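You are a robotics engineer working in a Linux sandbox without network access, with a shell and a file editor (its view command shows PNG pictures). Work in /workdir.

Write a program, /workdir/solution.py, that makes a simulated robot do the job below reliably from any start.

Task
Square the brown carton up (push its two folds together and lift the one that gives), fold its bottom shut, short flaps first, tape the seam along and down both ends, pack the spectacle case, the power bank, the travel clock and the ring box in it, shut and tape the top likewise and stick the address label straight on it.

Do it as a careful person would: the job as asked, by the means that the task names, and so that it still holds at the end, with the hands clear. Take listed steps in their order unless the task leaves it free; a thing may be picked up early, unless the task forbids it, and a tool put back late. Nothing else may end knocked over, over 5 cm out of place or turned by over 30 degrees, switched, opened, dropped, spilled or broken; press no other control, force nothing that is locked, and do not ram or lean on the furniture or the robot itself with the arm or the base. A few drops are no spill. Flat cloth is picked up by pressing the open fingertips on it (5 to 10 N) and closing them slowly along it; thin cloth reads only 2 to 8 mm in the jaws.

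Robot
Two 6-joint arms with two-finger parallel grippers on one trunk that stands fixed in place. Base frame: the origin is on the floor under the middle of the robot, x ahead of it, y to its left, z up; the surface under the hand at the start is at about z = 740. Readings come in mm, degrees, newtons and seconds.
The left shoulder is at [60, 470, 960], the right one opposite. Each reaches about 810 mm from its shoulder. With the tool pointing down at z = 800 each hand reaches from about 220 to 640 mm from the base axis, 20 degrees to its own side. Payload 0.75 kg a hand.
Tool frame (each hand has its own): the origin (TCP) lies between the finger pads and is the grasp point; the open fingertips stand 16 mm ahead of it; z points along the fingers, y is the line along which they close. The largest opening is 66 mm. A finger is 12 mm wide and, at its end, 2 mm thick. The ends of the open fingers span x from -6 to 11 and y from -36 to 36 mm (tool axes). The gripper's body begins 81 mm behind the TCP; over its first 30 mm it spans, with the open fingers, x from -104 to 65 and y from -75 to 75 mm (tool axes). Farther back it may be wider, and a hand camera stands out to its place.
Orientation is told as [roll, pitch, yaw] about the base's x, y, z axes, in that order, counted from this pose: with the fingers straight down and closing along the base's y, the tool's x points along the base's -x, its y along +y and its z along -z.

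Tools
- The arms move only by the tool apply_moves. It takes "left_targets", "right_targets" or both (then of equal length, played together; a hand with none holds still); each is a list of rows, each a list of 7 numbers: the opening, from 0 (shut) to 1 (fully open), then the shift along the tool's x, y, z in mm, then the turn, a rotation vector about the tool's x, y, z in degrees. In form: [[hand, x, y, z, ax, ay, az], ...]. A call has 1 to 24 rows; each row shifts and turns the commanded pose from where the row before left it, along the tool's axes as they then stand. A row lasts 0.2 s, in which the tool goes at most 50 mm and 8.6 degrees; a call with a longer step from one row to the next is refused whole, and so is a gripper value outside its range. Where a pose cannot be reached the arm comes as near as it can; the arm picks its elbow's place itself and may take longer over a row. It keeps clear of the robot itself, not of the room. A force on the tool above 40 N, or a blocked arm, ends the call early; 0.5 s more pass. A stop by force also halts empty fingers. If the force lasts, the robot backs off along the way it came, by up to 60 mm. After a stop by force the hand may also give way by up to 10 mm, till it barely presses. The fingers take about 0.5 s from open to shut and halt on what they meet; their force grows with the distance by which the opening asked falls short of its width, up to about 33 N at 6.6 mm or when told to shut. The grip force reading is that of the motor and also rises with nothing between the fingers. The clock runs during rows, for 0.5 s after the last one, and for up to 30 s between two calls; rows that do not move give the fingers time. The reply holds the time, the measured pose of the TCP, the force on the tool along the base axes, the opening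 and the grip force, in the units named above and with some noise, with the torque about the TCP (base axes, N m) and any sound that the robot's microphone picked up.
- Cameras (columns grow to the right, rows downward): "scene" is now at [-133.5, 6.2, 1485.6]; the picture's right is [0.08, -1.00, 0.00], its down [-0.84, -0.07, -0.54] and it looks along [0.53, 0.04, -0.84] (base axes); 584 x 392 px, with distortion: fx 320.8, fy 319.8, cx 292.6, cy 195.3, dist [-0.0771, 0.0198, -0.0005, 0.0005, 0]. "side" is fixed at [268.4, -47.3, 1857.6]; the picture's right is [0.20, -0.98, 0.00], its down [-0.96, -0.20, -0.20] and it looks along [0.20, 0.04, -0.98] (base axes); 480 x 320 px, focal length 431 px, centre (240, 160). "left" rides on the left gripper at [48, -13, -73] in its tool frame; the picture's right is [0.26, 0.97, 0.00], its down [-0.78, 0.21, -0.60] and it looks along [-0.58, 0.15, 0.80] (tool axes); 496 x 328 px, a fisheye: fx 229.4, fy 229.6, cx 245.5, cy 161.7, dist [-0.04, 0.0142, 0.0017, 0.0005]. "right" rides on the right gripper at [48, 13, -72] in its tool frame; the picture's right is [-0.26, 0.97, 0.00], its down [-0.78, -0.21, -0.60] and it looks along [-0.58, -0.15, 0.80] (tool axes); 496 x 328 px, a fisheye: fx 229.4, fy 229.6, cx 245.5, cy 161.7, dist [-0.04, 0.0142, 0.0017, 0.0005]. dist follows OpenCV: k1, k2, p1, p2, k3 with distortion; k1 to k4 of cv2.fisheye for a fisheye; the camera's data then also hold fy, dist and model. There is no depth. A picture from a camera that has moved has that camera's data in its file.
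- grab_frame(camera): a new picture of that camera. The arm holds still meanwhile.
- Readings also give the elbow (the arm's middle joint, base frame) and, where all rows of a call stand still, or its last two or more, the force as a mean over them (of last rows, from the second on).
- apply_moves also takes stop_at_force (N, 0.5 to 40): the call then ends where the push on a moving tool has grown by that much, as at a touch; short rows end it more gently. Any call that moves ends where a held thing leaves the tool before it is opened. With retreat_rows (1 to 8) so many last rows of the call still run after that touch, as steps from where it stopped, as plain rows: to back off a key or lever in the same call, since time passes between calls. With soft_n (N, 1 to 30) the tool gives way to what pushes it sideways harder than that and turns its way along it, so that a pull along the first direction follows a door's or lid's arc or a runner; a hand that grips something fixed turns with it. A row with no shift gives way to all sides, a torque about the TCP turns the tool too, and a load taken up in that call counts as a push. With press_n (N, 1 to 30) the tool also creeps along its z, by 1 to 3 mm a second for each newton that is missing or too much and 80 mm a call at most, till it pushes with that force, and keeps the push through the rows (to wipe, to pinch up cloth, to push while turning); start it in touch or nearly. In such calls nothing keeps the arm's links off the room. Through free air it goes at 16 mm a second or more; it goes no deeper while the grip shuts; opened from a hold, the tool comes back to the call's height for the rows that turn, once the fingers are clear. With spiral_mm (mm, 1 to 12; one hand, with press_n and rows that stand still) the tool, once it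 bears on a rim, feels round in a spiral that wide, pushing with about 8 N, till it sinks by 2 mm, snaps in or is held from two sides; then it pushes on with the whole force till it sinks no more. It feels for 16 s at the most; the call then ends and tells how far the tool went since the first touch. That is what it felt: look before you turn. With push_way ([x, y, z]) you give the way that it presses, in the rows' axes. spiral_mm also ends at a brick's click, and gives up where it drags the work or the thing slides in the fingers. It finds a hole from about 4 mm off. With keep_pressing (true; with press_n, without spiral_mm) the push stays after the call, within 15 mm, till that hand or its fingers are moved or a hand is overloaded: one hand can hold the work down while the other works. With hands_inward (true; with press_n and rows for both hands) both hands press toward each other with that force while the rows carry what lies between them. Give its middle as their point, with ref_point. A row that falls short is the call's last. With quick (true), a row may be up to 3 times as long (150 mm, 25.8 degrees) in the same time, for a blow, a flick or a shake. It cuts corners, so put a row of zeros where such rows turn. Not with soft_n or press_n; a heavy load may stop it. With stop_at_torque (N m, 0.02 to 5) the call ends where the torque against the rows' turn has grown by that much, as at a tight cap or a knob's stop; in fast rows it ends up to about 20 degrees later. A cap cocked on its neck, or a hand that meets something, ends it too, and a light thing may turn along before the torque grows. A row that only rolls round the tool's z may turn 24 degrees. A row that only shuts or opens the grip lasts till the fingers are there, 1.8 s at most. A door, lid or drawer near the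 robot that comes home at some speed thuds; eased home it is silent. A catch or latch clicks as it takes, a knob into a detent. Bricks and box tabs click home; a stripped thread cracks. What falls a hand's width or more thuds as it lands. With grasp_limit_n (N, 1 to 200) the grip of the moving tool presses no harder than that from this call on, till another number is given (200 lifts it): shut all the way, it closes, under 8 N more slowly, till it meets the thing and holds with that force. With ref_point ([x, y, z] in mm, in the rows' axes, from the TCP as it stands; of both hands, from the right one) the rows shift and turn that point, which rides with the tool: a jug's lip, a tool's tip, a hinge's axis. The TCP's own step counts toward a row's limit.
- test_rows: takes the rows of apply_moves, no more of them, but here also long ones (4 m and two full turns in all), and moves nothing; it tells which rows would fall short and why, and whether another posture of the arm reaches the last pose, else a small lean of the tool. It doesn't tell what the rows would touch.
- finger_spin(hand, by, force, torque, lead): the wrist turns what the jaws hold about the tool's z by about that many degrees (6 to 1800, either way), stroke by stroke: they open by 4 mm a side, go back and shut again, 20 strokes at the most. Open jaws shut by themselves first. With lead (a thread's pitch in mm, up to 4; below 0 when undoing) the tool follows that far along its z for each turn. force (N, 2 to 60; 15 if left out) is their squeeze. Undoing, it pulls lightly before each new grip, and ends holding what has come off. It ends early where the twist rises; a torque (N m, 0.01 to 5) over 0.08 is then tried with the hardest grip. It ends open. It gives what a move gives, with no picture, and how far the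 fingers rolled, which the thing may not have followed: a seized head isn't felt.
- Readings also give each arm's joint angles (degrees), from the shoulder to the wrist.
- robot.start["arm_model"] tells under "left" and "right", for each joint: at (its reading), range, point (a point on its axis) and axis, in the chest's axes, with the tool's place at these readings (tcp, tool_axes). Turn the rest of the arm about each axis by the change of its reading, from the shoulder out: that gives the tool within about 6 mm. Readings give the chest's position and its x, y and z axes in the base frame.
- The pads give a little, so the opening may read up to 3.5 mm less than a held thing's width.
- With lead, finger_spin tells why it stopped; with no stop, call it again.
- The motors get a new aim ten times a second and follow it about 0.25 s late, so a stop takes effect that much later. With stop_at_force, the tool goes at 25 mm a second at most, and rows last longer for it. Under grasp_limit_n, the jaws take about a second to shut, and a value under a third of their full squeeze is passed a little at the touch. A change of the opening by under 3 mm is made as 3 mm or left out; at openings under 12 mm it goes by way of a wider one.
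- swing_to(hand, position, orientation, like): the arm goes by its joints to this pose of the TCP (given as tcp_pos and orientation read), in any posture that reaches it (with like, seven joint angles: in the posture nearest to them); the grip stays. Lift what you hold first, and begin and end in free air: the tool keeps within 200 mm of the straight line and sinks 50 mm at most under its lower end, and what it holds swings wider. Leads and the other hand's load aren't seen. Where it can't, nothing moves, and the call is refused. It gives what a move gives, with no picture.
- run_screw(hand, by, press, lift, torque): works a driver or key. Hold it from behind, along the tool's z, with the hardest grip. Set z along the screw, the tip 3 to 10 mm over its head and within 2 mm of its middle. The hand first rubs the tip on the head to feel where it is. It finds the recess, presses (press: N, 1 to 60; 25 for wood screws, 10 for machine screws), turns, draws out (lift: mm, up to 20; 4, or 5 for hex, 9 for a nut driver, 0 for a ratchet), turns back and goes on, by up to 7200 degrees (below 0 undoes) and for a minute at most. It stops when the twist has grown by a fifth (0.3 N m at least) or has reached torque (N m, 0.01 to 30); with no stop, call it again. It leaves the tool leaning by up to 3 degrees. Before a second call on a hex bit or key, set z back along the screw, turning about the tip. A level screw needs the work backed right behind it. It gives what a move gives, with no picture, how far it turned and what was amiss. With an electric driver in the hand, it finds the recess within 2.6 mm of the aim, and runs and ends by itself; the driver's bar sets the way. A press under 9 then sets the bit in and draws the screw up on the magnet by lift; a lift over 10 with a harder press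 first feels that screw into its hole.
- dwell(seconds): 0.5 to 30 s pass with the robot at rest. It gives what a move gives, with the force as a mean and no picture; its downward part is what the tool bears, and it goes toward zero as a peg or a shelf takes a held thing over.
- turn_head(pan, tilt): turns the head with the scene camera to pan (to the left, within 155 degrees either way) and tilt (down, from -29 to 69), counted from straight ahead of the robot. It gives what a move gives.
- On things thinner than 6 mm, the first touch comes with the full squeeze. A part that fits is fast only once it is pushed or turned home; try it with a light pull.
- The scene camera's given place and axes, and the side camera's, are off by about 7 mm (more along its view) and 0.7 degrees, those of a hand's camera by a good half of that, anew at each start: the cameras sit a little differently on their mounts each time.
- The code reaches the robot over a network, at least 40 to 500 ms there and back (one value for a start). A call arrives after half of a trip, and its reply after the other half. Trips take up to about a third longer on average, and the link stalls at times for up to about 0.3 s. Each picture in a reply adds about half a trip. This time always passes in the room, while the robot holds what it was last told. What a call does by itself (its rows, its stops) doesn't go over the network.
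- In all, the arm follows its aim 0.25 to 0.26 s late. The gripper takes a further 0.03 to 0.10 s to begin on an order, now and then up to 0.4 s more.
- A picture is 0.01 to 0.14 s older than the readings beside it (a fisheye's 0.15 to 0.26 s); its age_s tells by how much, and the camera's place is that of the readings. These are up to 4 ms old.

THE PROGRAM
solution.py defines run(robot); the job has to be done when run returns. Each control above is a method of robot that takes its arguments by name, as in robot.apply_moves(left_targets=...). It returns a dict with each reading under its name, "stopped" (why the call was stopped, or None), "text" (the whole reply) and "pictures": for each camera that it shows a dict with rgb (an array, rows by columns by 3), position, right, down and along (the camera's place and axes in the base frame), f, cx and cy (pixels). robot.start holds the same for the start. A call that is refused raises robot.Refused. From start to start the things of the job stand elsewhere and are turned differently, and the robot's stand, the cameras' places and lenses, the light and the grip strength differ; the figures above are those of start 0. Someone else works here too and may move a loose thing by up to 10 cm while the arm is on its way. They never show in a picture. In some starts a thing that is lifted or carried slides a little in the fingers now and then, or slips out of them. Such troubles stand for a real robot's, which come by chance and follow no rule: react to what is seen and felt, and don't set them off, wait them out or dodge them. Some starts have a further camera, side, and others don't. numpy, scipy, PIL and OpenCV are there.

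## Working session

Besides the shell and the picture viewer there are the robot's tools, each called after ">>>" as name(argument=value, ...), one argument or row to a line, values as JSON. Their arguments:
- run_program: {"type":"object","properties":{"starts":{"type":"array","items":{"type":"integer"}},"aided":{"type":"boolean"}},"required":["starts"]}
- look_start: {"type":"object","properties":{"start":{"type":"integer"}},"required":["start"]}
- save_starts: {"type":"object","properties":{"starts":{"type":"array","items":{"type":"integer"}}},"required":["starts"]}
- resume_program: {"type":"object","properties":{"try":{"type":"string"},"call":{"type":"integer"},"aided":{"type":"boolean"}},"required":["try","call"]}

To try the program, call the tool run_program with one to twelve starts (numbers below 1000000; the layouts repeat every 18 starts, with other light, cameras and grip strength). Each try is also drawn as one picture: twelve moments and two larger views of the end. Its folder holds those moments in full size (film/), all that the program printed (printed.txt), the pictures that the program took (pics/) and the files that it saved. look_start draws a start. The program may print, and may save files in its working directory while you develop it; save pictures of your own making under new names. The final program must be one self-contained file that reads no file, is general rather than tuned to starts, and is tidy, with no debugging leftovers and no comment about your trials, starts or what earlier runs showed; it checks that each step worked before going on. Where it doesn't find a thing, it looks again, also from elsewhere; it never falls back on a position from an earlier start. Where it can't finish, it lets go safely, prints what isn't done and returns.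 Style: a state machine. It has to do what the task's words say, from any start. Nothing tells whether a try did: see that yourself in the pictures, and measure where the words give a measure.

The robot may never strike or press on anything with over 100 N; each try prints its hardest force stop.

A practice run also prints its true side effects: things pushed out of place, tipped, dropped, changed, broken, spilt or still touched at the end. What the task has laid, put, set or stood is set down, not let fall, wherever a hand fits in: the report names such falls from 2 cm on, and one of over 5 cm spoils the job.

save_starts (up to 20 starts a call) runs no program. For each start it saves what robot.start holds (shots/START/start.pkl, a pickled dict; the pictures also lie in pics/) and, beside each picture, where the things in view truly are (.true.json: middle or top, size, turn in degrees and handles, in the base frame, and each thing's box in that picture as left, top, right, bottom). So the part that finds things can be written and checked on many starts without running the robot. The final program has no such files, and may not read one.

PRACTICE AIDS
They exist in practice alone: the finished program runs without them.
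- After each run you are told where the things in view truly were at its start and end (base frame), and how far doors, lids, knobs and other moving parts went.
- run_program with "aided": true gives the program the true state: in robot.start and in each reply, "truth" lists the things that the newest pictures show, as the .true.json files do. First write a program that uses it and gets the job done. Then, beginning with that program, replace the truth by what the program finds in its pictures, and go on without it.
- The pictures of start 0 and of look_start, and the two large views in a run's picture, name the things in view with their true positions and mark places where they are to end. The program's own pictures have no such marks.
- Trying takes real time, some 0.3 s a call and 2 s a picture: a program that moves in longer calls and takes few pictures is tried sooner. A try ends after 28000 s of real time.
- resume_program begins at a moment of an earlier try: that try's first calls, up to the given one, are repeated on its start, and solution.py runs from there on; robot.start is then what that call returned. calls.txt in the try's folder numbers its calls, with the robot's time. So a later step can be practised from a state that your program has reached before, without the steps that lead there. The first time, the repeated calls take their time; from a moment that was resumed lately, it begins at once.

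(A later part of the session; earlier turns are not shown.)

```bash
cd /workdir; cat src/see.py src/cam.py
```

```text
CORNERS = np.array([(x, y, z) for x in (-1, 1) for y in (-1, 1) for z in (-1, 1)], float)
EDGES = [(k, np.insert(vec(a, b), k, 0)) for k in range(3) for a in (-1, 1) for b in (-1, 1)]


def carton_plates(shear=90.0, bottom=(0, 0, 0, 0), top=(0, 0, 0, 0)):
    """The carton as boxes: x along the seam, z toward its top; flaps go front, left, back, right."""
    sn, cs = sincos(shear)
    slant = vec(-cs, sn, 0) * 85
    folds = [-120 * X - slant, 120 * X - slant, 120 * X + slant, -120 * X + slant]
    plates = []
    for i in range(4):
        a, b = folds[i], folds[(i + 1) % 4]
        along, length, height = unit(b - a), np.linalg.norm(b - a) / 2, 47.0 if i % 2 else 50.5
        wall = pose((a + b) / 2 + 2 * np.cross(along, Z), np.column_stack([along, np.cross(Z, along), Z]))
        plates.append((wall, vec(length, 2, height)))
        for end, angle in ((-1, bottom[i]), (1, top[i])):
            hinge = wall @ pose(end * height * Z, rot(X, -end * angle))
            plates.append((hinge @ pose(end * 43 * Z), vec(length - FLAP_INSET[i % 2], 2, 42.5)))
    return plates


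FLAP_INSET = (1.0, 4.0)


def placed(T, boxes):
    return [(T @ F, half) for F, half in boxes]


def depth(boxes, eye, rays):
    """How far each ray goes to the nearest of the boxes."""
    F = np.array([b[0] for b in boxes])
    half = np.array([b[1] for b in boxes])[:, None]
    origin = np.einsum("bi,bij->bj", eye - F[:, :3, 3], F[:, :3, :3])[:, None]
    d = rays @ F[:, :3, :3]
    d = 1 / np.where(np.abs(d) < 1e-9, 1e-9, d)
    near = (-origin * d - half * np.abs(d)).max(2)
    far = (-origin * d + half * np.abs(d)).min(2)
    return np.where((near <= far) & (far > 0), near, np.inf).min(0)


def outline(picture, boxes, spacing=7.0):
    """Points of the boxes' outline: each one's box, place in that box, pixel and outward normal."""
    eye = picture.T[:3, 3]
    owner, local, world, ahead, middle = [], [], [], [], []
    for i, (F, half) in enumerate(boxes):
        view = apply(inv(F), eye)
        for k, corner in EDGES:
            if np.delete(corner * view > half, k).sum() != 1:
                continue
            count = int(2 * half[k] * picture.focal[0] / np.linalg.norm(view - corner * half) / spacing)
            p = corner * half + np.outer((np.arange(count) + 0.5) * 2 / max(count, 1) - 1, np.eye(3)[k] * half)
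            owner += [i] * count
            local.append(p)
            world.append(apply(F, p))
            ahead.append(world[-1] + F[:3, k])
            middle.append(apply(F, p * np.eye(3)[k]))
    local, world, ahead, middle = map(np.vstack, (local, world, ahead, middle))
    if not len(local):
        return np.zeros(0, int), local, local[:, :2], local[:, :2]
    pixel = picture.project(world)
    normal = (picture.project(ahead) - pixel)[:, ::-1] * (1, -1)
    normal /= np.maximum(np.linalg.norm(normal, axis=1), 1e-9)[:, None]
    inward = picture.project(world + 0.05 * (middle - world)) - pixel
    normal *= -np.sign((normal * inward).sum(1))[:, None]
    keep = picture.shows(pixel) & (world[:, 2] > 738)
    for out in (0.15, 2.5):
        keep &= np.isinf(depth(boxes, eye, picture.rays(pixel + out * normal)))
    return np.array(owner)[keep], local[keep], pixel[keep], normal[keep]


def sample(image, pixels):
    pixels = pixels.astype(np.float32)
    return cv2.remap(image, pixels[..., 0], pixels[..., 1], cv2.INTER_LINEAR, borderMode=cv2.BORDER_REPLICATE)


def find_edges(picture, likeness, pixel, normal, reach):
    """Along each normal, where the thing's colour ends, and how clearly."""
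    steps = np.arange(-reach - 5, reach + 5.01, 0.5)
    line = pixel[:, None] + steps[:, None] * normal[:, None]
    beside = (normal[:, ::-1] * (1, -1))[:, None]
    like, colour = (sum(sample(image, line + s * beside) for s in (-2, -1, 0, 1, 2)) / 5
                    for image in (likeness, picture.rgb.astype(np.float32)))
    kernel = np.r_[np.linspace(0.5, 1, 8), 0, -np.linspace(1, 0.5, 8)]
    step = cv2.filter2D(like, -1, kernel[None] / kernel[:8].sum()) * (np.abs(steps) <= reach)
    step *= cv2.erode(sample(picture.clear, line), np.ones((1, 11))) > 0.5
    best = (step * (1 - 0.3 * (steps / (reach + 1)) ** 2)).argmax(1).clip(10, len(steps) - 11)
    rows = np.arange(len(pixel))[:, None]
    near = colour[rows, best[:, None] + np.arange(-6, 7)]
    contrast = near[:, :2].mean(1) - near[:, -2:].mean(1)
    share = ((near - near[:, -2:].mean(1)[:, None]) @ contrast[..., None])[..., 0]
    share = np.clip(share / np.maximum((contrast ** 2).sum(1), 1)[:, None], -0.1, 1.1)
    return steps[best] + (share.sum(1) - 6.5) * 0.5, step[rows[:, 0], best]


def tint(picture):
    """Redness, yellowness and lightness as logarithms, on which the light has little bearing."""
    c = np.log(cv2.GaussianBlur(picture.rgb.astype(np.float32), (0, 0), 0.7) + 6)
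    return np.dstack([c[..., 0] - c[..., 1], c[..., 1] - c[..., 2], c.mean(2)])


def ramp(value, low, high):
    return np.clip((value - low) / (high - low), 0, 1).astype(np.float32)


def prism(frame, radius, half, pairs=8):
    """A cylinder about the frame's z as boxes."""
    side = radius * math.tan(math.pi / 2 / pairs)
    return [(frame @ pose((0, 0, 0), rot(Z, 180 * k / pairs)), vec(radius, side, half)) for k in range(pairs)]


def finger_points(width, side):
    y = width / 2
    return vec(*[(x, side * (y + out), z) for z, xs, outs in (
        (17, (-6, 9), (0, 3)), (-50, (-28, 28), (0, 30)), (-68, (-28, 28), (0, 34))) for x in xs for out in outs])


def hide(picture, points, margin=3):
    """Marks the hull of these points as showing nothing of use."""
    points = np.vstack([points, (points[:, None] + points[None]).reshape(-1, 3) / 2])
    points = points[apply(inv(picture.T), points)[:, 2] > 5]
    if len(points) > 2:
        hull = cv2.convexHull(np.round(picture.project(points)).clip(-3000, 3000).astype(np.int32))
        cv2.fillConvexPoly(picture.clear, hull, 0)
        cv2.polylines(picture.clear, [hull], True, 0, 2 * margin + 1)


def nudge(x):
    return pose(x[:3], from_rotvec(x[3:6]))


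class Fit:
    """Fits a model's outline to pictures; model(x) gives its boxes and the cameras' poses, or None for those."""

    def __init__(self, model, views, start, spread, reaches=(12, 6, 3, 3), extra=lambda x: []):
        self.model, self.views, self.extra = model, views, extra
        self.x, spread = vec(*start), vec(*spread)
        prior = self.x.copy()
        for reach in reaches:
            self.measure(reach)
            base = self.misses(self.x)
            J = np.column_stack([(self.misses(self.x + 0.02 * d) - base) / 0.02 for d in np.diag(spread)])
            step = np.zeros(len(spread))
            for scale in np.geomspace(reach / 2, max(0.5, reach / 8), 6):
                weight = 2 / (1 + ((base + J @ step) / scale) ** 2) / max(1.0, scale) ** 2
                H = J.T @ (J * weight[:, None]) + np.eye(len(spread))
                step = np.linalg.solve(H, (prior - self.x) / spread - J.T @ (weight * base))
            self.x += step * spread
        self.doubt = spread * np.sqrt(np.diag(np.linalg.inv(H)))
        self.errors = self.misses(self.x)
        self.agreed = int((np.abs(self.errors) < 1.2).sum())
        self.share = self.agreed / max(self.expected, 1)

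    def measure(self, reach):
        boxes, cameras = self.model(self.x)
        self.marks, self.expected = [], 0
        for i, (picture, likeness) in enumerate(self.views):
            picture.T = picture.T if cameras is None else cameras[i]
            owner, local, pixel, normal = outline(picture, boxes, 7.0 if picture.fisheye else 4.0)
            offset, step = find_edges(picture, likeness, pixel, normal, reach) if len(owner) else (owner, owner)
            keep = step > 0.35
            self.expected += (step != 0).sum()
            self.marks.append((owner[keep], local[keep], (pixel + offset[:, None] * normal)[keep], normal[keep]))

    def misses(self, x):
        boxes, cameras = self.model(x)
        frames = np.array([F for F, _ in boxes])
        misses = [self.extra(x)]
        for i, (owner, local, pixel, normal) in enumerate(self.marks):
            points = np.einsum("nij,nj->ni", frames[owner, :3, :3], local) + frames[owner, :3, 3]
            seen = self.views[i][0].project(points, None if cameras is None else cameras[i])
            misses.append(((seen - pixel) * normal).sum(1))
        return np.concatenate(misses)


def search(view, boxes, centre, reach, turn, step=8.0):
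    """The shift in x and y and the turn about centre that lay the boxes' outline best on a picture."""
    picture, likeness = view
    owner, local, pixel, normal = outline(picture, boxes, 6.0)
    if not len(owner):
        return np.zeros(3)
    eye, frames = picture.T[:3, 3], np.array([F for F, _ in boxes])
    world = np.einsum("nij,nj->ni", frames[owner, :3, :3], local) + frames[owner, :3, 3]
    far = np.linalg.norm(world - eye, axis=1)[:, None]
    margin = step * picture.focal[0] / far
    sides = np.array([eye + far * picture.rays(pixel + s * margin * normal) for s in (-1, 1)]) - centre
    line = np.arange(-(reach // step), reach // step + 1) * step
    shifts = np.array([(x, y, 0) for x in line for y in line if math.hypot(x, y) <= reach])
    best = []
    for angle in np.linspace(-turn, turn, 1 + 2 * int(turn / 5)):
        pixels = picture.project(centre + (sides @ rot(Z, angle).T)[:, None] + shifts[:, None])
        step_up = sample(likeness, pixels[0]) - sample(likeness, pixels[1])
        shown = sample(picture.clear, pixels[0]) * sample(picture.clear, pixels[1])
        score = (step_up * shown).mean(1) - np.linalg.norm(shifts, axis=1) / 2000 - abs(angle) / 1000
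        best.append((score.max(), *shifts[score.argmax(), :2], angle))
    return vec(*max(best)[1:])
class Picture:
    """A camera picture with its lens and its place in the base frame."""

    def __init__(self, data):
        self.rgb = np.asarray(data["rgb"])
        axes = np.column_stack([data["right"], data["down"], data["along"]])
        u, _, v = np.linalg.svd(axes)
        self.T = pose(data["position"], u @ v)
        self.focal = vec(data["f"], data.get("fy", data["f"]))
        self.centre = vec(data["cx"], data["cy"])
        self.dist = np.asarray(data.get("dist", np.zeros(5)), float)
        self.fisheye = data.get("model") == "fisheye"
        self.size = vec(self.rgb.shape[1], self.rgb.shape[0])
        self.clear = np.zeros(self.rgb.shape[:2], np.float32)
        self.clear[2:-2, 2:-2] = 1
        if self.fisheye:
            v, u = np.indices(self.clear.shape)
            self.clear[np.hypot(u - self.centre[0], v - self.centre[1]) > 0.485 * self.size[0]] = 0

    def shows(self, pixels):
        u, v = np.round(np.clip(pixels, 0, self.size - 1)).astype(int).T
        return self.clear[v, u] > 0

    def project(self, points, T=None):
        c = apply(inv(self.T if T is None else T), np.atleast_2d(points))
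        k = self.dist
        if self.fisheye:
            r = np.maximum(np.hypot(c[..., 0], c[..., 1]), 1e-9)
            t = np.minimum(np.arctan2(r, c[..., 2]), 1.8)
            t2 = t * t
            xy = c[..., :2] * (t * (1 + t2 * (k[0] + t2 * (k[1] + t2 * (k[2] + t2 * k[3])))) / r)[..., None]
        else:
            x, y = np.moveaxis(np.clip(c[..., :2] / np.maximum(c[..., 2:], 1e-3), -3, 3), -1, 0)
            r2 = x * x + y * y
            g = 1 + r2 * (k[0] + r2 * (k[1] + r2 * k[4]))
            xy = np.stack([x * g + 2 * k[2] * x * y + k[3] * (r2 + 2 * x * x),
                           y * g + k[2] * (r2 + 2 * y * y) + 2 * k[3] * x * y], -1)
        return xy * self.focal + self.centre

    def rays(self, pixels):
        xy = ((np.atleast_2d(pixels) - self.centre) / self.focal).astype(float)
        if self.fisheye:
            d = np.maximum(np.linalg.norm(xy, axis=1), 1e-9)
            t, k = d.copy(), self.dist
            for _ in range(8):
                t2 = t * t
                t = d / (1 + t2 * (k[0] + t2 * (k[1] + t2 * (k[2] + t2 * k[3]))))
            c = np.column_stack([xy * (np.sin(t) / d)[:, None], np.cos(t)])
        else:
            xy = cv2.undistortPoints(xy[:, None], np.eye(3), self.dist)[:, 0]
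            c = np.column_stack([xy, np.ones(len(xy))])
            c /= np.linalg.norm(c, axis=1)[:, None]
        return c @ self.T[:3, :3].T

    def on_level(self, pixels, z):
        d = self.rays(pixels)
        return self.T[:3, 3] + d * ((z - self.T[2, 3]) / np.minimum(d[:, 2], -1e-3))[:, None]
```

```bash
cd /workdir; cat src/gun.py src/tape.py src/goods.py
```

```text
GUN = [(pose((0, 0, 0)), vec(63.5, 11, 16))] + prism(pose((127, 27, 0)), 54.5, 24.5)
GUN_PARTS = [vec((-64, 0, 0), (64, 0, 0)).repeat(8, 0) + 16 * np.tile(CORNERS, (2, 1)),
             vec(127, 27, 0) + CORNERS * (50, 50, 27), vec(210, -20, 0) + CORNERS * (34, 24, 29)]
ROLLER = vec(232, -31, 0)
GUN_GRIP = pose((45, 0, 0), aim((1, 0, -1), (0, -1, 0)))


def gun_view(body, picture):
    red, yellow, _ = against_card(body, picture)
    return picture, ramp(red + yellow, -0.05, 0.25)


def gun_lying(x, y, yaw):
    return pose((x, y, TABLE + 29), rot(Z, yaw))


def see_gun(body, camera, guess=None):
    """Where the tape gun lies: the middle of its handle and the way to its nose."""
    view = gun_view(body, body.look(camera))
    if guess is None:
        red = view[0], ramp(against_card(body, view[0])[0], 0.3, 0.55)
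        guess = locate(red, GUN[:1] + prism(pose((127, 27, 0)), 36, 1, 3), TABLE + 45, range(0, 360, 6),
                       PLAN[..., 1] < -150)[:3]
    reaches = (8, 5, 3, 3) if camera == "scene" else (24, 12, 6, 3)
    fit = Fit(lambda x: (placed(gun_lying(*x), GUN), None), [view], guess, (10, 10, 5), reaches)
    print('  gun', camera, fit.x.round(1), '%.2f/%d' % (fit.share, fit.agreed))
    if fit.share < 0.4:
        raise Failed("the tape gun is not where it should be")
    return fit.x


def hold_gun(arm, grasp):
    arm.grasp = grasp
    arm.carry(4, apply(grasp, (105, 8, 0)), [apply(grasp, part) for part in GUN_PARTS], apply(grasp, ROLLER))


def has_gun(arm):
    return arm.grip == 0 and 18 < arm.width < 27


def take_gun(body):
    """Grips the gun by its handle, lifts it and tells where it lay."""
    arm, place = body.right, see_gun(body, "scene")
    grip = gun_lying(*place) @ GUN_GRIP
    arm.carry()
    body.travel(grip={"right": 1}, right=[shifted(grip, 90 * Z), grip])
    for height, limit in ((90, 25), (45, 10)):
        body.move(right=shifted(grip, height * Z), speed=60)
        seen = see_gun(body, "right", place)
        if np.linalg.norm(seen - place) > limit:
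            raise Failed("the tape gun was moved")
        place, grip = seen, gun_lying(*seen) @ GUN_GRIP
    body.move(right=grip, speed=30, settle=1.5)
    body.jaws("right", 0, 6)
    if has_gun(arm):
        hold_gun(arm, inv(GUN_GRIP))
        body.move(right=shifted(grip, 30 * Z), speed=25, rest=4)
    if has_gun(arm):
        body.move(right=shifted(grip, 120 * Z), speed=50)
    return place


def lay_gun(body, place):
    """Puts the gun back where it was taken."""
    arm = body.right
    body.travel(rate=35, right=[shifted(gun_lying(*place), by * Z) @ inv(arm.grasp) for by in (110, 0)])
    hold_gun(arm, see_held(body, arm, gun_view, GUN))
    down = gun_lying(*place) @ inv(arm.grasp)
    body.move(right=shifted(down, 16 * Z), speed=50, settle=2.5)
    body.move(right=shifted(down, -2 * Z), speed=8)
    arm.carry()
    body.jaws("right", arm.grip, 3)
    body.jaws("right", 0.8, 4)
    body.move(right=shifted(down, 90 * Z), speed=60)
def gun_at(rim, x, z, lean, y=0.0):
    """The gun with its roller at a place on the seam's plane and its handle leaning ahead."""
    sn, cs = sincos(lean)
    nose = vec(-sn, 0, -cs)
    return rim @ pose((x, y, z), np.column_stack([nose, np.cross(Y, nose), Y])) @ pose(-ROLLER)


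class Taping:
    """The left hand keeps the flaps and the carton down while the right one rolls the gun along the seam."""

    WALL = 136.5
    COURSE = ((-172, -20, -20), (-146, -52, -32), (-136, 4, -32), (-113, 10, 5), (120, 13, 12), (134, 1, 60),
              (136, -54, 60), (165, -52, 30), (190, 60, 16))

    def __init__(self, body, carton):
        self.body, self.carton, self.rim, self.width = body, carton, carton.rim, body.right.width

    def gun(self, x, z, lean):
        return gun_at(self.rim, x, z, lean) @ inv(self.body.right.grasp)

    def astride(self, up):
        return self.rim @ hand((78, 0, 4.5 + up), slope(180, 70), -Y)

    def beside(self, up):
        return self.rim @ hand((45, -68 - 0.3 * up, 4.5 + up), slope(90, 69), X)

    def along(self, x, z):
        return self.rim[:3, :3] @ vec(x, 0, z)

    def hover(self):
        body = self.body
        body.left.carry()
        body.travel(rate=35, right=[self.gun(*place) for place in self.COURSE])
        hold_gun(body.right, see_held(body, body.right, gun_view, GUN))
        self.width = body.right.width
        body.travel(grip={"left": 1}, left=[self.astride(75), self.astride(0)])

    def hold(self):
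        body = self.body
        body.move(left=self.astride(50), speed=60, settle=2)
        for up, force in ((30, 3), (12, 7), (0, 11), (0, 16)):
            body.left.push = -force * Z
            body.move(left=self.astride(up), speed=25, rest=1)

    def step_aside(self):
        body = self.body
        body.left.push = np.zeros(3)
        between = shifted(self.astride(40), self.rim[:3, :3] @ (20, -90, 0))
        body.move(left=[self.astride(0), self.astride(25), between, self.beside(35), self.beside(8)], speed=70, turn=40)
        body.move(left=self.beside(0), speed=10, rest=0)
        body.left.push = -15 * Z
        body.move(left=self.beside(0), rest=4)

    def roller(self):
        """Where the roller is read to be, and how far the gun's twist in the jaws has taken it from there."""
        arm = self.body.right
        gun = inv(self.rim) @ arm.T @ arm.grasp
        back = gun[:3, 1] * -np.sign(arm.push @ self.rim[:3, :3] @ gun[:3, 1])
        return apply(gun, ROLLER)[::2], 12.5 * max(0.0, arm.width - self.width) * back[::2]

    def roll(self, *places, push=(0, 0), speed=30, rest=1):
        """Rolls through these places with this push, which the left hand answers."""
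        body = self.body
        body.right.push, body.left.push = self.along(*push), self.along(-0.7 * push[0], -16)
        body.move(left=body.left.goal, right=[self.gun(*place) for place in places], speed=speed, turn=20, rest=rest)
        print('#%d'%body.robot.n,np.round(places[-1]).astype(int),*np.round(self.roller()).astype(int),*body.heard[self.__dict__.get('n',0):]);self.n=len(body.heard)
        if not has_gun(body.right):
            raise Failed("the tape gun slipped out of the hand")

    def wall(self, side, stages):
        """Presses the roller on an end wall and rolls it through these heights and leans, feeling for the wall."""
        x, slack = side * self.WALL, 0.0
        for (z, lean), force in [(stages[0], 4)] + [(stage, 8) for stage in stages[:1] + stages]:
            self.roll((x, z + slack, lean), push=(-side * force, 0), speed=20, rest=2)
            read, twist = self.roller()
            x, slack = read[0], slack + 0.7 * (z - read[1] - twist[1])
            if lean < stages[0][1] and self.body.heard[-1:] == ["snap"]:
                return
            if abs(x + twist[0] - side * self.WALL) > 16:
                raise Failed("the roller did not meet the wall")

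    def climb(self):
        """Takes the roller from the first wall over the edge onto the flaps."""
        x = -113
        self.roll((-136, 4, -32), speed=20)
        self.roll((-131, 12, -20), (-121, 13, -5), (x, 10, 5), speed=20)
        for _ in range(3):
            if self.roller()[0][0] < -116:
                x += -112 - self.roller()[0][0]
                self.roll((x, 10, 5), speed=20, rest=2)
        if self.roller()[0][0] > -116:
            self.roll((x, 12, 5), push=(0, -10), rest=3)
        if self.body.right.push[2] == 0 or self.roller()[0][0] < -122:
            raise Failed("the roller did not get over the edge")

    def tape(self):
        body = self.body
        body.heard.clear()
        self.hold()
        self.roll((-148, -52, -32), speed=40)
        self.roll((-137, -52, -32), speed=15)
        self.wall(-1, [(z, -32) for z in (-52, -38, -22, -4)])
        self.climb()
        self.roll((-20, 13, 8), push=(0.5, -10))
        self.step_aside()
        self.roll((120, 13, 12), push=(0, -10), rest=2)
        self.roll((121, 13, 25), speed=15)
        self.roll((130, 10, 45), (134, 1, 60), (132, -7, 60), speed=20)
        self.wall(1, [(z, 60) for z in (-8, -22, -38, -52)] + [(-52, lean) for lean in (50, 43, 39, 36)])
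        self.roll((165, -52, 30))
        self.roll((185, -30, 18), (190, 60, 16))
        body.left.push = np.zeros(3)
        body.move(left=[self.beside(0), self.beside(60)], speed=50)
class Good:
    """A thing to pack: its shape, the colour that tells it, how it is held and its slot in the carton."""

    def __init__(self, name, half, radius, weight, colour, hold, slot):
        self.name, self.half, self.weight, self.colour = name, vec(*half), weight, colour
        self.boxes = [(np.eye(4), self.half - 0.55 * radius * (1 - axis)) for axis in np.eye(3)]
        self.turns = range(0, 360, 90 if half[0] == half[1] else 180)
        along, height, tilt, flip = hold
        self.grip = hand((along, 0, height), slope(0, 90 - tilt), flip * Y, (0, 0, 0))
        self.slot = pose((slot[0], 0, slot[1] + half[2] - 52.5), rot(Z, slot[2]))

    def view(self, body, picture):
        return picture, self.colour(*against_card(body, picture))

    def lying(self, x, y, yaw):
        return pose((x, y, TABLE + self.half[2]), rot(Z, yaw))


def blue(red, yellow, light):
    return ramp(-yellow, 0.38, 0.55) * ramp(-red, 0.1, 0.25)


def black(red, yellow, light):
    return ramp(-red - yellow, 0.32, 0.44) * ramp(yellow, -0.62, -0.5) * ramp(-light, -0.1, 0.2)


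def red_and_white(red, yellow, light):
    return np.maximum(ramp(red, 0.15, 0.35) * ramp(yellow, -0.62, -0.5), ramp(light, 0.1, 0.3) * ramp(-yellow, 0.1, 0.2))


def purple(red, yellow, light):
    return ramp(-yellow, 0.42, 0.65) * ramp(red, -0.1, 0.05)


GOODS = (Good("spectacle case", (72.5, 27, 17), 15, 0.8, blue, (24, 10, 25, 1), (11, 4, 90)),
         Good("power bank", (46, 22, 11), 5, 1.2, black, (-10, 11, 25, -1), (-67, 8, 180)),
         Good("travel clock", (27.5, 27.5, 13), 5, 0.6, red_and_white, (-8, 10, 12, -1), (72, 8, 0)),
         Good("ring box", (25, 25, 17), 4, 0.4, purple, (0, 10, 15, 1), (8, 38, 180)))
FACE = np.array([(x, y, 1) for x in np.linspace(-0.7, 0.7, 5) for y in (-0.6, 0, 0.6)])
ON_TABLE = (np.abs(PLAN - (470, 330)) < (260, 310)).all(2)


def see_good(body, good, picture, near=None):
    """Where a thing lies on the table, as x, y and yaw; None if the picture does not show it."""
    view = good.view(body, picture)
    allowed = ON_TABLE if near is None else np.linalg.norm(PLAN - near[:2], axis=2) < 125
    *start, contrast = locate(view, good.boxes[:1], TABLE + 1.5 * good.half[2], range(0, good.turns[1], 10), allowed)
    reaches = (4, 3, 3) if picture.camera == "scene" else (16, 8, 4, 3)
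    fit = Fit(lambda x: (placed(good.lying(*x), good.boxes), None), [view], start, (6, 6, 12), reaches)
    if contrast < 0.6 or fit.share < 0.55: print('  %s' % good.name[:5], picture.camera, fit.x.round(1), '%.2f %.2f/%d' % (contrast, fit.share, fit.agreed))
    if near is not None:
        fit.x[2] = near[2] + wrap(fit.x[2] - near[2], good.turns[1])
    return fit.x if contrast > 0.3 else None


class Packing:
    """The left hand takes one thing from the table and sets it down in its slot."""

    def __init__(self, body, good):
        self.body, self.good, self.arm = body, good, body.left
        self.grip, self.place = good.grip, None

    def over(self, place, back=0.0):
        return self.good.lying(*place) @ self.good.grip @ pose((max(0.0, 0.7 * back - 20), 0, -back))

    def way_down(self, carton):
        """The hand's poses from above the flaps down to the slot."""
        slot = carton.frame @ self.good.slot
        inward = -9 * np.sign(self.good.slot[0, 3]) * (abs(self.good.slot[0, 3]) > 30) * carton.frame[:3, 0]
        top = slot[:3, 3] + inward + (carton.middle[2] + 162 + self.good.half[2] - slot[2, 3]) * Z
        lean = rot(np.cross(Z, self.arm.kin.shoulder - top), 12)
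        below = [shifted(slot, by) for by in (inward + 115 * Z, 45 * Z, 12 * Z, -2 * Z)]
        return [T @ self.grip for T in [pose(top, lean @ slot[:3, :3])] + below]

    def rating(self, place, way_down):
        path = [self.over(place, 100), self.over(place, 12)]
        onward = self.arm.kin.plan(path + way_down)[1]
        return min(self.body.rate("left", path, ("goods", self.good.name)), 20) + np.clip(onward, -5, 5)

    def hold(self, grip):
        self.grip, self.arm.grasp = grip, inv(grip)
        self.arm.carry(self.good.weight, inv(grip)[:3, 3], [apply(inv(grip), self.good.half * CORNERS)])

    def holds(self):
        return self.arm.grip == 0 and abs(self.arm.width - 2 * self.good.half[1]) < 6

    def check(self):
        if not self.holds():
            raise Failed("the %s is not in the hand" % self.good.name)

    def take(self, place, carton):
        body, good, way_down = self.body, self.good, self.way_down(carton)
        place = max((place + (0, 0, turn) for turn in good.turns), key=lambda p: self.rating(p, way_down))
        self.arm.carry()
        body.travel(grip={"left": 1}, left=[self.over(place, 100), self.over(place)])
        for back, limit in ((100, 30), (50, 12)):
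            body.move(left=self.over(place, back), speed=60)
            seen = see_good(body, good, body.look("left"), place)
            if seen is None or np.linalg.norm(seen - place) > limit:
                raise Failed("the %s was moved" % good.name)
            self.place = place = seen
        body.move(left=self.over(place, 28), speed=40, settle=1.2)
        body.move(left=self.over(place, 10), speed=25, rest=0)
        body.move(left=self.over(place), speed=8)
        body.jaws("left", 0, 5)
        self.hold(good.grip)
        for rise, speed in ((0, 25), (22, 25), (72, 50)):
            body.move(left=shifted(self.over(place), rise * Z), speed=speed, rest=3)
            self.check()

    def hover(self, carton):
        self.body.travel(rate=40, left=self.way_down(carton))
        self.check()
        self.hold(inv(see_held(self.body, self.arm, self.good.view, self.good.boxes)))

    def let_go(self):
        self.arm.carry()
        self.body.jaws("left", min(1.0, (2 * self.good.half[1] + 10) / OPENING), 4)

    def set_down(self, carton):
        body, (top, *way, down) = self.body, self.way_down(carton)
        body.move(left=top, speed=40, settle=2)
        for T in way:
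            body.move(left=T, speed=45, settle=2 * (T is not way[-1]))
            if np.linalg.norm(self.arm.lag()) > 9:
                body.move(left=top, speed=45)
                raise Failed("the %s did not go down freely" % self.good.name)
        body.move(left=down, speed=8)
        self.let_go()
        body.move(left=way[::-1], speed=60)
        picture, likeness = self.good.view(body, body.look("left"))
        body.move(left=top, speed=60)
        pixels = picture.project(apply(carton.frame @ self.good.slot, self.good.half * FACE))
        print('  stowed', sample(likeness, pixels[None])[0][picture.shows(pixels)].mean().round(2), picture.shows(pixels).sum())
```

```bash
cd /workdir; cat src/carton.py src/square.py src/carry.py src/fold.py
```

```text
LYING, INVERTED, UPRIGHT = "lying", "inverted", "upright"


class Carton:
    """The carton as last seen: place, yaw, the angle of its folds and those of the four upper flaps."""

    def __init__(self, stance, x, y, yaw, shear=90.0, *flaps):
        self.stance, self.x = stance, vec(x, y, yaw, shear, *(flaps or (0, 0, 0, 0)))
        self.yaw, self.shear, self.flaps = yaw, shear, self.x[4:]
        if stance == LYING:
            self.frame = lying(x, y, yaw, shear)
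        else:
            self.frame = pose((x, y, TABLE + (136.0 if stance == INVERTED else 52.5)), rot(Z, yaw))
        self.middle = self.frame[:3, 3]
        self.rim = self.frame @ pose(50.5 * Z)

    def boxes(self):
        return placed(self.frame, carton_plates(self.shear, [90 * (self.stance == UPRIGHT)] * 4, self.flaps))

    def with_flaps(self, long, short):
        return Carton(self.stance, *self.x[:4], long, short, long, short)

    def bounds(self):
        """One box round all of it."""
        points = apply(inv(self.frame), np.vstack([apply(F, half * CORNERS) for F, half in self.boxes()]))
        low, high = points.min(0), points.max(0)
        return self.frame @ pose((low + high) / 2), (high - low) / 2


def see_carton(body, guess, shear=3.0, flaps=1.0, cameras=("scene",), reach=110):
    """The carton as the cameras show it near a guess; shear and flaps say how unsure those angles are."""
    views = [card_view(body, body.look(camera)) for camera in cameras]
    fits = []
    for change in (0,) if shear < 10 else (0, -0.8 * shear, 0.8 * shear):
        start = guess.x + np.r_[0, 0, 0, change, np.zeros(4)]
        start[3] = max(start[3], 2.0)
        start[:3] += search(views[0], Carton(guess.stance, *start).boxes(), guess.middle, reach, reach / 4)
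        fits.append(Fit(lambda x: (Carton(guess.stance, *x).boxes(), None), views, start,
                        [15, 15, 5, shear] + [flaps] * 4, (8, 5, 3, 3)))
    fit = max(fits, key=lambda f: f.share)
    if fit.share < 0.6 or flaps > 1 or shear > 10: print('  see', *fit.x[:4 + 4 * (flaps > 1)].round().astype(int), '%.2f/%d' % (fit.share, fit.agreed))
    if fit.share < 0.5:
        raise Failed("the carton is not where it should be")
    carton = Carton(guess.stance, *fit.x)
    body.obstacles["carton"] = carton.bounds()
    return carton


def see_held(body, arm, view, boxes):
    """How a thing sits in the jaws, in which it may have slid or turned."""
    held, arm.held = arm.held, []
    views = [view(body, body.look(arm.name))]
    arm.held = held

    def seat(x):
        return pose((x[0], 0, x[1]), rot(Y, x[2])) @ arm.grasp

    fit = Fit(lambda x: (placed(arm.T @ seat(x), boxes), None), views, (0, 0, 0), (4, 4, 4), (24, 12, 6, 3))
    print('  seat', fit.x.round(1), '%.2f/%d' % (fit.share, fit.agreed))
    return seat(fit.x) if fit.share > 0.4 else arm.grasp


def hand(place, z, y, point=(0, 0, 16)):
    """The tool pose that has this point of the hand at a place."""
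    R = aim(z, y)
    return pose(np.asarray(place, float) - R @ vec(*point), R)


def slope(azimuth, dip):
    return rot(Z, azimuth) @ rot(Y, dip) @ X
class Squaring:
    """The hands' poses for opening the lying carton, in a frame at the foot of its left fold."""

    STOP, PAD = (-6, 0, 16), (0, -33, 16)

    def __init__(self, body, carton, found, tries):
        fold, home = (apply(c.frame, (120 + 85 * sincos(c.shear)[1], 0, 0)) for c in (carton, found))
        self.frame, self.yaw = pose((*fold[:2], TABLE), rot(Z, carton.yaw)), carton.yaw
        self.body, self.first = body, max(carton.shear, 2.0)
        self.across, self.flat = self.frame[:3, 1], carton.shear < CRACKED
        self.height = (0.7, -0.8, 2.2, -2.3)[tries % 4]
        self.shift = 0.0 if self.flat else max(1.0, 130 + (fold - home) @ self.across)

    def slide(self, angle):
        return float(np.interp(angle, (max(45, self.first + 3), 92), (0, self.shift)))

    def left(self, angle, out=0.0, up=0.0):
        dip = np.interp(angle, (40, 60, 92), (78, 66, 42))
        up += 14.5 * sincos(dip)[1] + min(9.0, self.slide(angle) / 2)
        way = -90 - 0.7 * min(self.yaw, 0)
        return self.frame @ hand((0, 4 + out - self.slide(angle), up), slope(way, dip), slope(way + 90, 0), self.STOP)

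    def right(self, angle, out=0.0, up=0.0):
        sn, cs = sincos(angle)
        crease = vec(0, -240 - 170 * cs, 4 + 170 * sn)
        dip = 75 if self.flat else np.interp(angle, (91.9, 92, 135), (63, 72, 74))
        tip = crease + (self.height * Z if self.flat else vec(0, -4 * sn, -4 * cs) + 17 * slope(90, max(dip, angle)))
        return self.frame @ hand(tip + (0, -out - self.slide(angle), up), slope(90, dip), Y, self.PAD)

    def carton(self, angle, slide):
        middle = apply(self.frame, (0, -120 - 85 * sincos(angle)[1] - slide, 0))
        return Carton(LYING, *middle[:2], self.yaw, angle)

    def hover(self):
        body, first = self.body, self.first
        body.left.carry(contact=self.STOP)
        body.right.carry(contact=self.PAD)
        angles = (first, 74) if self.flat else (first, 92, 135)
        body.travel(grip={"left": 0, "right": 1}, left=[self.left(first, 0, 70)] + [self.left(a) for a in angles[:2]],
                    right=[self.right(first, 12, 60)] + [self.right(a) for a in angles])

    def seize(self):
        body, first = self.body, self.first
        body.move(left=self.left(first, 0, 10), right=self.right(first, 12, 10), speed=60, settle=2.5)
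        body.move(left=self.left(first), right=self.right(first, 12), speed=7)
        body.left.push = -8 * Z
        body.settle("right", within=1.0)
        body.move(left=self.left(first), right=self.right(first), speed=25)

    def span(self):
        return np.linalg.norm(apply(self.body.left.T, self.STOP) - apply(self.body.right.T, self.PAD))

    def squeeze(self, angle, force, rest=2):
        """Pushes the two folds together with this force while the right one goes to this angle."""
        left, right = self.body.left, self.body.right
        sn, cs = sincos(angle)
        right.push = force * self.frame[:3, :3] @ unit(vec(0, 240 + 170 * cs, -170 * sn))
        if self.slide(angle):
            left.push = -(right.push @ self.across + 1) * self.across
        else:
            left.push = -0.7 * (right.push @ self.across) * self.across - 8 * Z
        self.body.move(left=self.left(angle), right=self.right(angle), speed=40, rest=rest)


CRACKED = 11.0


def crack(body, way, rep):
    """Pushes the flat carton's folds together and lifts the right one until the creases keep it ajar."""
    way.seize()
    way.squeeze(way.first, 8)
    way.squeeze(way.first, 19)
    span = way.span(); print('  z', apply(body.left.T, way.STOP)[2].round(1), apply(body.right.T, way.PAD)[2].round(1), span.round(1))
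    way.squeeze(13, 20); print(round(span - way.span(), 1), end=' ')
    way.squeeze(24, 18); print(round(span - way.span(), 1))
    if span - way.span() > 4:
        for angle, force in ((34, 13), (45, 10), (60, 8), (74, 7)):
            way.squeeze(angle, force)
        body.wait(5)
        ease = (55, 4), (35, 2), (22, 0)
    else:
        ease = (13, 12), (way.first, 8), (way.first, 0)
    for angle, force in ease:
        way.squeeze(angle, force, 0)
    body.left.push = body.right.push = np.zeros(3)
    body.move(left=[way.left(angle, 3, 10), way.left(angle, 10, 70)], right=[way.right(angle, 20), way.right(angle, 20, 60)])
    return way.carton(angle, 0)


def bend(body, way, rep):
    """Raises the folds, shifts the carton off the things beside it and bends it on until it stays square."""
    left, right = body.left, body.right
    way.seize(); rep('at')
    for angle in np.linspace(way.first, 91, 7):
        way.squeeze(angle, np.interp(angle, (20, 70), (10, 6)), 2 * (angle < 45)); rep(angle)
    right.push, left.push = 5 * way.across - 19 * Z, -3 * way.across
    body.move(left=left.goal, right=way.right(92), turn=15, rest=3); rep('press')
    left.push = np.zeros(3)
    body.move(left=[way.left(92, 20, 30), way.left(92, 50, 200)])
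    body.obstacles["carton"] = way.carton(92, way.shift).bounds()
    body.withdraw("left"); rep('off')
    for angle in (100, 110, 120, 130, 136):
        right.push = np.interp(angle, (100, 130), (18, 7)) * (0.3 * way.across - Z)
        body.move(right=way.right(angle), speed=40, rest=2 * (angle > 135)); rep(angle)
    body.wait(15); rep('held')
    right.push = 2 * way.across - 5 * Z
    body.move(right=[way.right(angle) for angle in (120, 105)], speed=50, rest=0)
    right.push = np.zeros(3)
    body.move(right=[way.right(90, 0, 3), way.right(80, 10, 8), way.right(80, 20, 80)], speed=40); rep('free')
    return way.carton(83, way.shift)
BENCH = (370.0, -56.0, 145.0)
OPEN_GROUND = (500.0, -10.0, 0.0)
STAND = (335.0, -10.0, 92.0)
PACKING = (382.0, -15.0, 168.0)


def pinch(frame, side, end, lean, flip, back=0.0):
    """A hand on the short flap at one side and end of the carton, leaning in the flap's plane."""
    sn, cs = sincos(lean)
    way = vec(0, sn, -end * cs)
    return frame @ hand(vec(122 * side, np.clip(-0.5 * lean, -16, 16), 97 * end) - back * way, way, flip * X)


def plan_carry(body, frames, end):
    """The best way for each hand to pinch a short flap and follow it through these frames, and the room left."""
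    paths, rooms = {}, []
    for name, side in SIDE.items():
        options = []
        for lean in (0, -12, 12, -22, 22, -32, 32, -40):
            for flip in (1, -1):
                grasp = (side, end, lean, flip)
                path = [pinch(frames[0], *grasp, 62)] + [pinch(F, *grasp) for F in frames]
                path.append(shifted(path[-1], 55 * Z) if frames[-1][2, 2] ** 2 > 0.5 else pinch(frames[-1], *grasp, 62))
                options.append((min(body.rate(name, path), 25) - abs(lean) / 10, path, lean, flip))
        room, paths[name], *rest = max(options, key=lambda option: option[0])
        rooms.append((round(room), *rest))
    print('  rooms', rooms)
    return paths, min(rooms)[0]


def stand_frames(carton, place):
    """The lying carton's way up onto its top flaps at a place."""
    start = carton.frame
    frames = [start, shifted(start, 30 * Z)]
    for share, rise in ((0.2, 66), (0.4, 86), (0.6, 92), (0.8, 84), (1.0, 62), (1.0, 46)):
        middle = carton.middle[:2] + min(1.0, 1.5 * share) * (vec(*place[:2]) - carton.middle[:2])
        heading = carton.yaw + share ** 2 * (place[2] - 90 - carton.yaw)
        frames.append(pose((*middle, TABLE + 89 + rise), rot(Z, heading) @ rot(Y, 90 * share) @ np.column_stack([Y, Z, X])))
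    return frames


def slide_frames(carton, place):
    """The carton's way to another place, just above the table."""
    start, goal = carton.frame, Carton(carton.stance, *place, carton.shear).frame
    return [start] + [shifted(blend(start, goal, share), 15 * Z) for share in (0, 0.33, 0.67, 1)] + [shifted(goal, -Z)]


def carry(body, paths):
    """Pinches both short flaps, takes the carton along and lets it go."""
    for arm in body.arms.values():
        arm.carry()
    body.move(speed=60, settle=2, **{name: path[1] for name, path in paths.items()})
    body.move(grip=0, rest=5, **{name: path[1] for name, path in paths.items()})
    try:
        if min(body.left.width, body.right.width) < 0.5:
            raise Failed("a hand missed its flap")
        body.move(speed=60, turn=20, **{name: path[2:-2] for name, path in paths.items()})
        body.move(speed=25, settle=2.5, **{name: path[-2] for name, path in paths.items()})
        print('  held', body.left.width, body.right.width)
    finally:
        body.move(grip=0.6, rest=4, **{name: arm.goal for name, arm in body.arms.items()})
    body.move(speed=60, **{name: path[-1] for name, path in paths.items()})


class Flip:
    """Both open hands press the long walls between them and turn the carton end over end."""

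    GRIP, SIDES, ROLL = -17.0, {"left": -1, "right": 1}, {"left": 0, "right": 15}
    STAGES = ((0, 0, 0), (0, 0, 25), (15, 0.15, 55), (45, 0.4, 85), (90, 0.7, 85), (135, 0.9, 75), (165, 1, 10),
              (180, 1, -30), (180, 1, -50.5))

    def __init__(self, body, carton):
        self.body, self.stages = body, []
        start = apply(carton.frame, self.GRIP * Z)
        for turn, share, rise in self.STAGES:
            place = start + np.r_[share * (PACKING[:2] - start[:2]), rise]
            axes = rot(Z, carton.yaw + share * (PACKING[2] - carton.yaw)) @ rot(Y, turn)
            self.stages.append((pose(place, axes) @ pose(-self.GRIP * Z), 9 * sincos(turn)[1]))

    def hands(self, stage, out=0.0, up=0.0):
        frame, (sn, cs) = self.stages[stage][0], sincos(self.stages[stage][1])
        return {name: shifted(frame, up * Z) @ hand((0, side * (89 + out), self.GRIP), (0, -side * cs, -sn),
                                                    -side * slope(0, self.ROLL[name]), (1, 0, 18))
                for name, side in self.SIDES.items()}

    def hover(self):
        for arm in self.body.arms.values():
            arm.carry(contact=(1, 0, 17))
        poses = [self.hands(0, 25, 40)] + [self.hands(stage) for stage in range(len(self.stages))]
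        self.body.travel(grip=1, **{name: [p[name] for p in poses] for name in SIDE})

    def press(self, stage, force, **options):
        for name, side in self.SIDES.items():
            self.body.arms[name].push = -side * force * self.stages[stage][0][:3, 1]
        self.body.move(**self.hands(stage), **options)

    def turn(self, rep):
        body, last = self.body, len(self.stages) - 1
        body.move(speed=40, settle=2, **self.hands(0, 10))
        self.press(0, 0, speed=15)
        self.press(0, 13, rest=4); rep('grip')
        for stage in range(1, last):
            self.press(stage, 13, speed=50, turn=25, rest=0); rep(stage)
        self.press(last, 13, speed=10); rep('down')
        self.press(last, 0, rest=3)
        body.move(speed=30, rest=0, **self.hands(last, 8, 4))
        body.move(speed=80, **self.hands(last, 25, 90))
class ShortFold:
    """Both shut hands fold the short flaps in, so far that they stay level."""

    STAGES, HOLD = ((2, 0), (50, 3), (100, 6), (146, 9)), 15

    def __init__(self, body, carton):
        self.body, self.rim = body, carton.rim

    def at(self, name, angle, out=0.0, up=0.0):
        side, (sn, cs) = SIDE[name], sincos(angle)
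        way = vec(-side * np.interp(angle, (120, 165), (0.25, -0.05)), -0.58, -1)
        return self.rim @ hand((side * (122 - 50 * sn + 4 * cs + out), -45, 50 * cs + 4 * sn - 3 + up), way, X)

    def push(self, name, angle):
        sn, cs = sincos(angle)
        return self.rim[:3, :3] @ vec(-SIDE[name] * cs, 0, -sn)

    def arc(self, first, last):
        return {name: [self.at(name, angle) for angle in np.linspace(first, last, 8)] for name in SIDE}

    def hover(self):
        for arm in self.body.arms.values():
            arm.carry()
        arc = self.arc(0, self.STAGES[-1][0])
        self.body.travel(grip=0, **{name: [self.at(name, -10, 18, 55)] + arc[name] for name in SIDE})

    def fold(self, rep):
        """Folds the flaps, holds them for a while and tells how far the hands fell short."""
        body, done = self.body, -10
        body.move(settle=2, speed=60, **{name: self.at(name, -10, 18) for name in SIDE})
        for angle, force in self.STAGES:
            for name, arm in body.arms.items():
                arm.push = force * self.push(name, (done + angle) / 2)
            body.move(speed=45, rest=1, **self.arc(done, angle)); rep(angle)
            done = angle
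        ways = {name: self.push(name, done) for name in SIDE}
        for name, arm in body.arms.items():
            arm.push = force * ways[name]
        body.move(rest=3, **self.arc(done, done))
        body.bear(force + 8, **ways)
        body.wait(self.HOLD); rep('held')
        short = max(body.arms[name].lag() @ way for name, way in ways.items())
        body.left.push = body.right.push = np.zeros(3)
        body.move(speed=55, rest=0, **self.arc(done, 35))
        body.move(speed=80, **{name: self.at(name, 10, 18, 55) for name in SIDE})
        return short


class LongFold(ShortFold):
    """Both shut hands press the long flaps down on the short ones until they stay half shut."""

    STAGES, HOLD = ((2, 0), (25, 5), (50, 7), (70, 8), (90, 10)), 10

    def at(self, name, angle, out=0.0, up=0.0):
        side, (sn, cs) = -SIDE[name], sincos(angle)
        way = vec(-0.7, 0.7, -1) if name == "left" else vec(0, -0.84, -1)
        return self.rim @ hand((20, side * (87 - 65 * sn + 4 * cs + out), 65 * cs + 4 * sn + up), way, np.cross(Z, way))

    def push(self, name, angle):
        sn, cs = sincos(angle)
        return self.rim[:3, :3] @ vec(0, SIDE[name] * cs, -sn)
```

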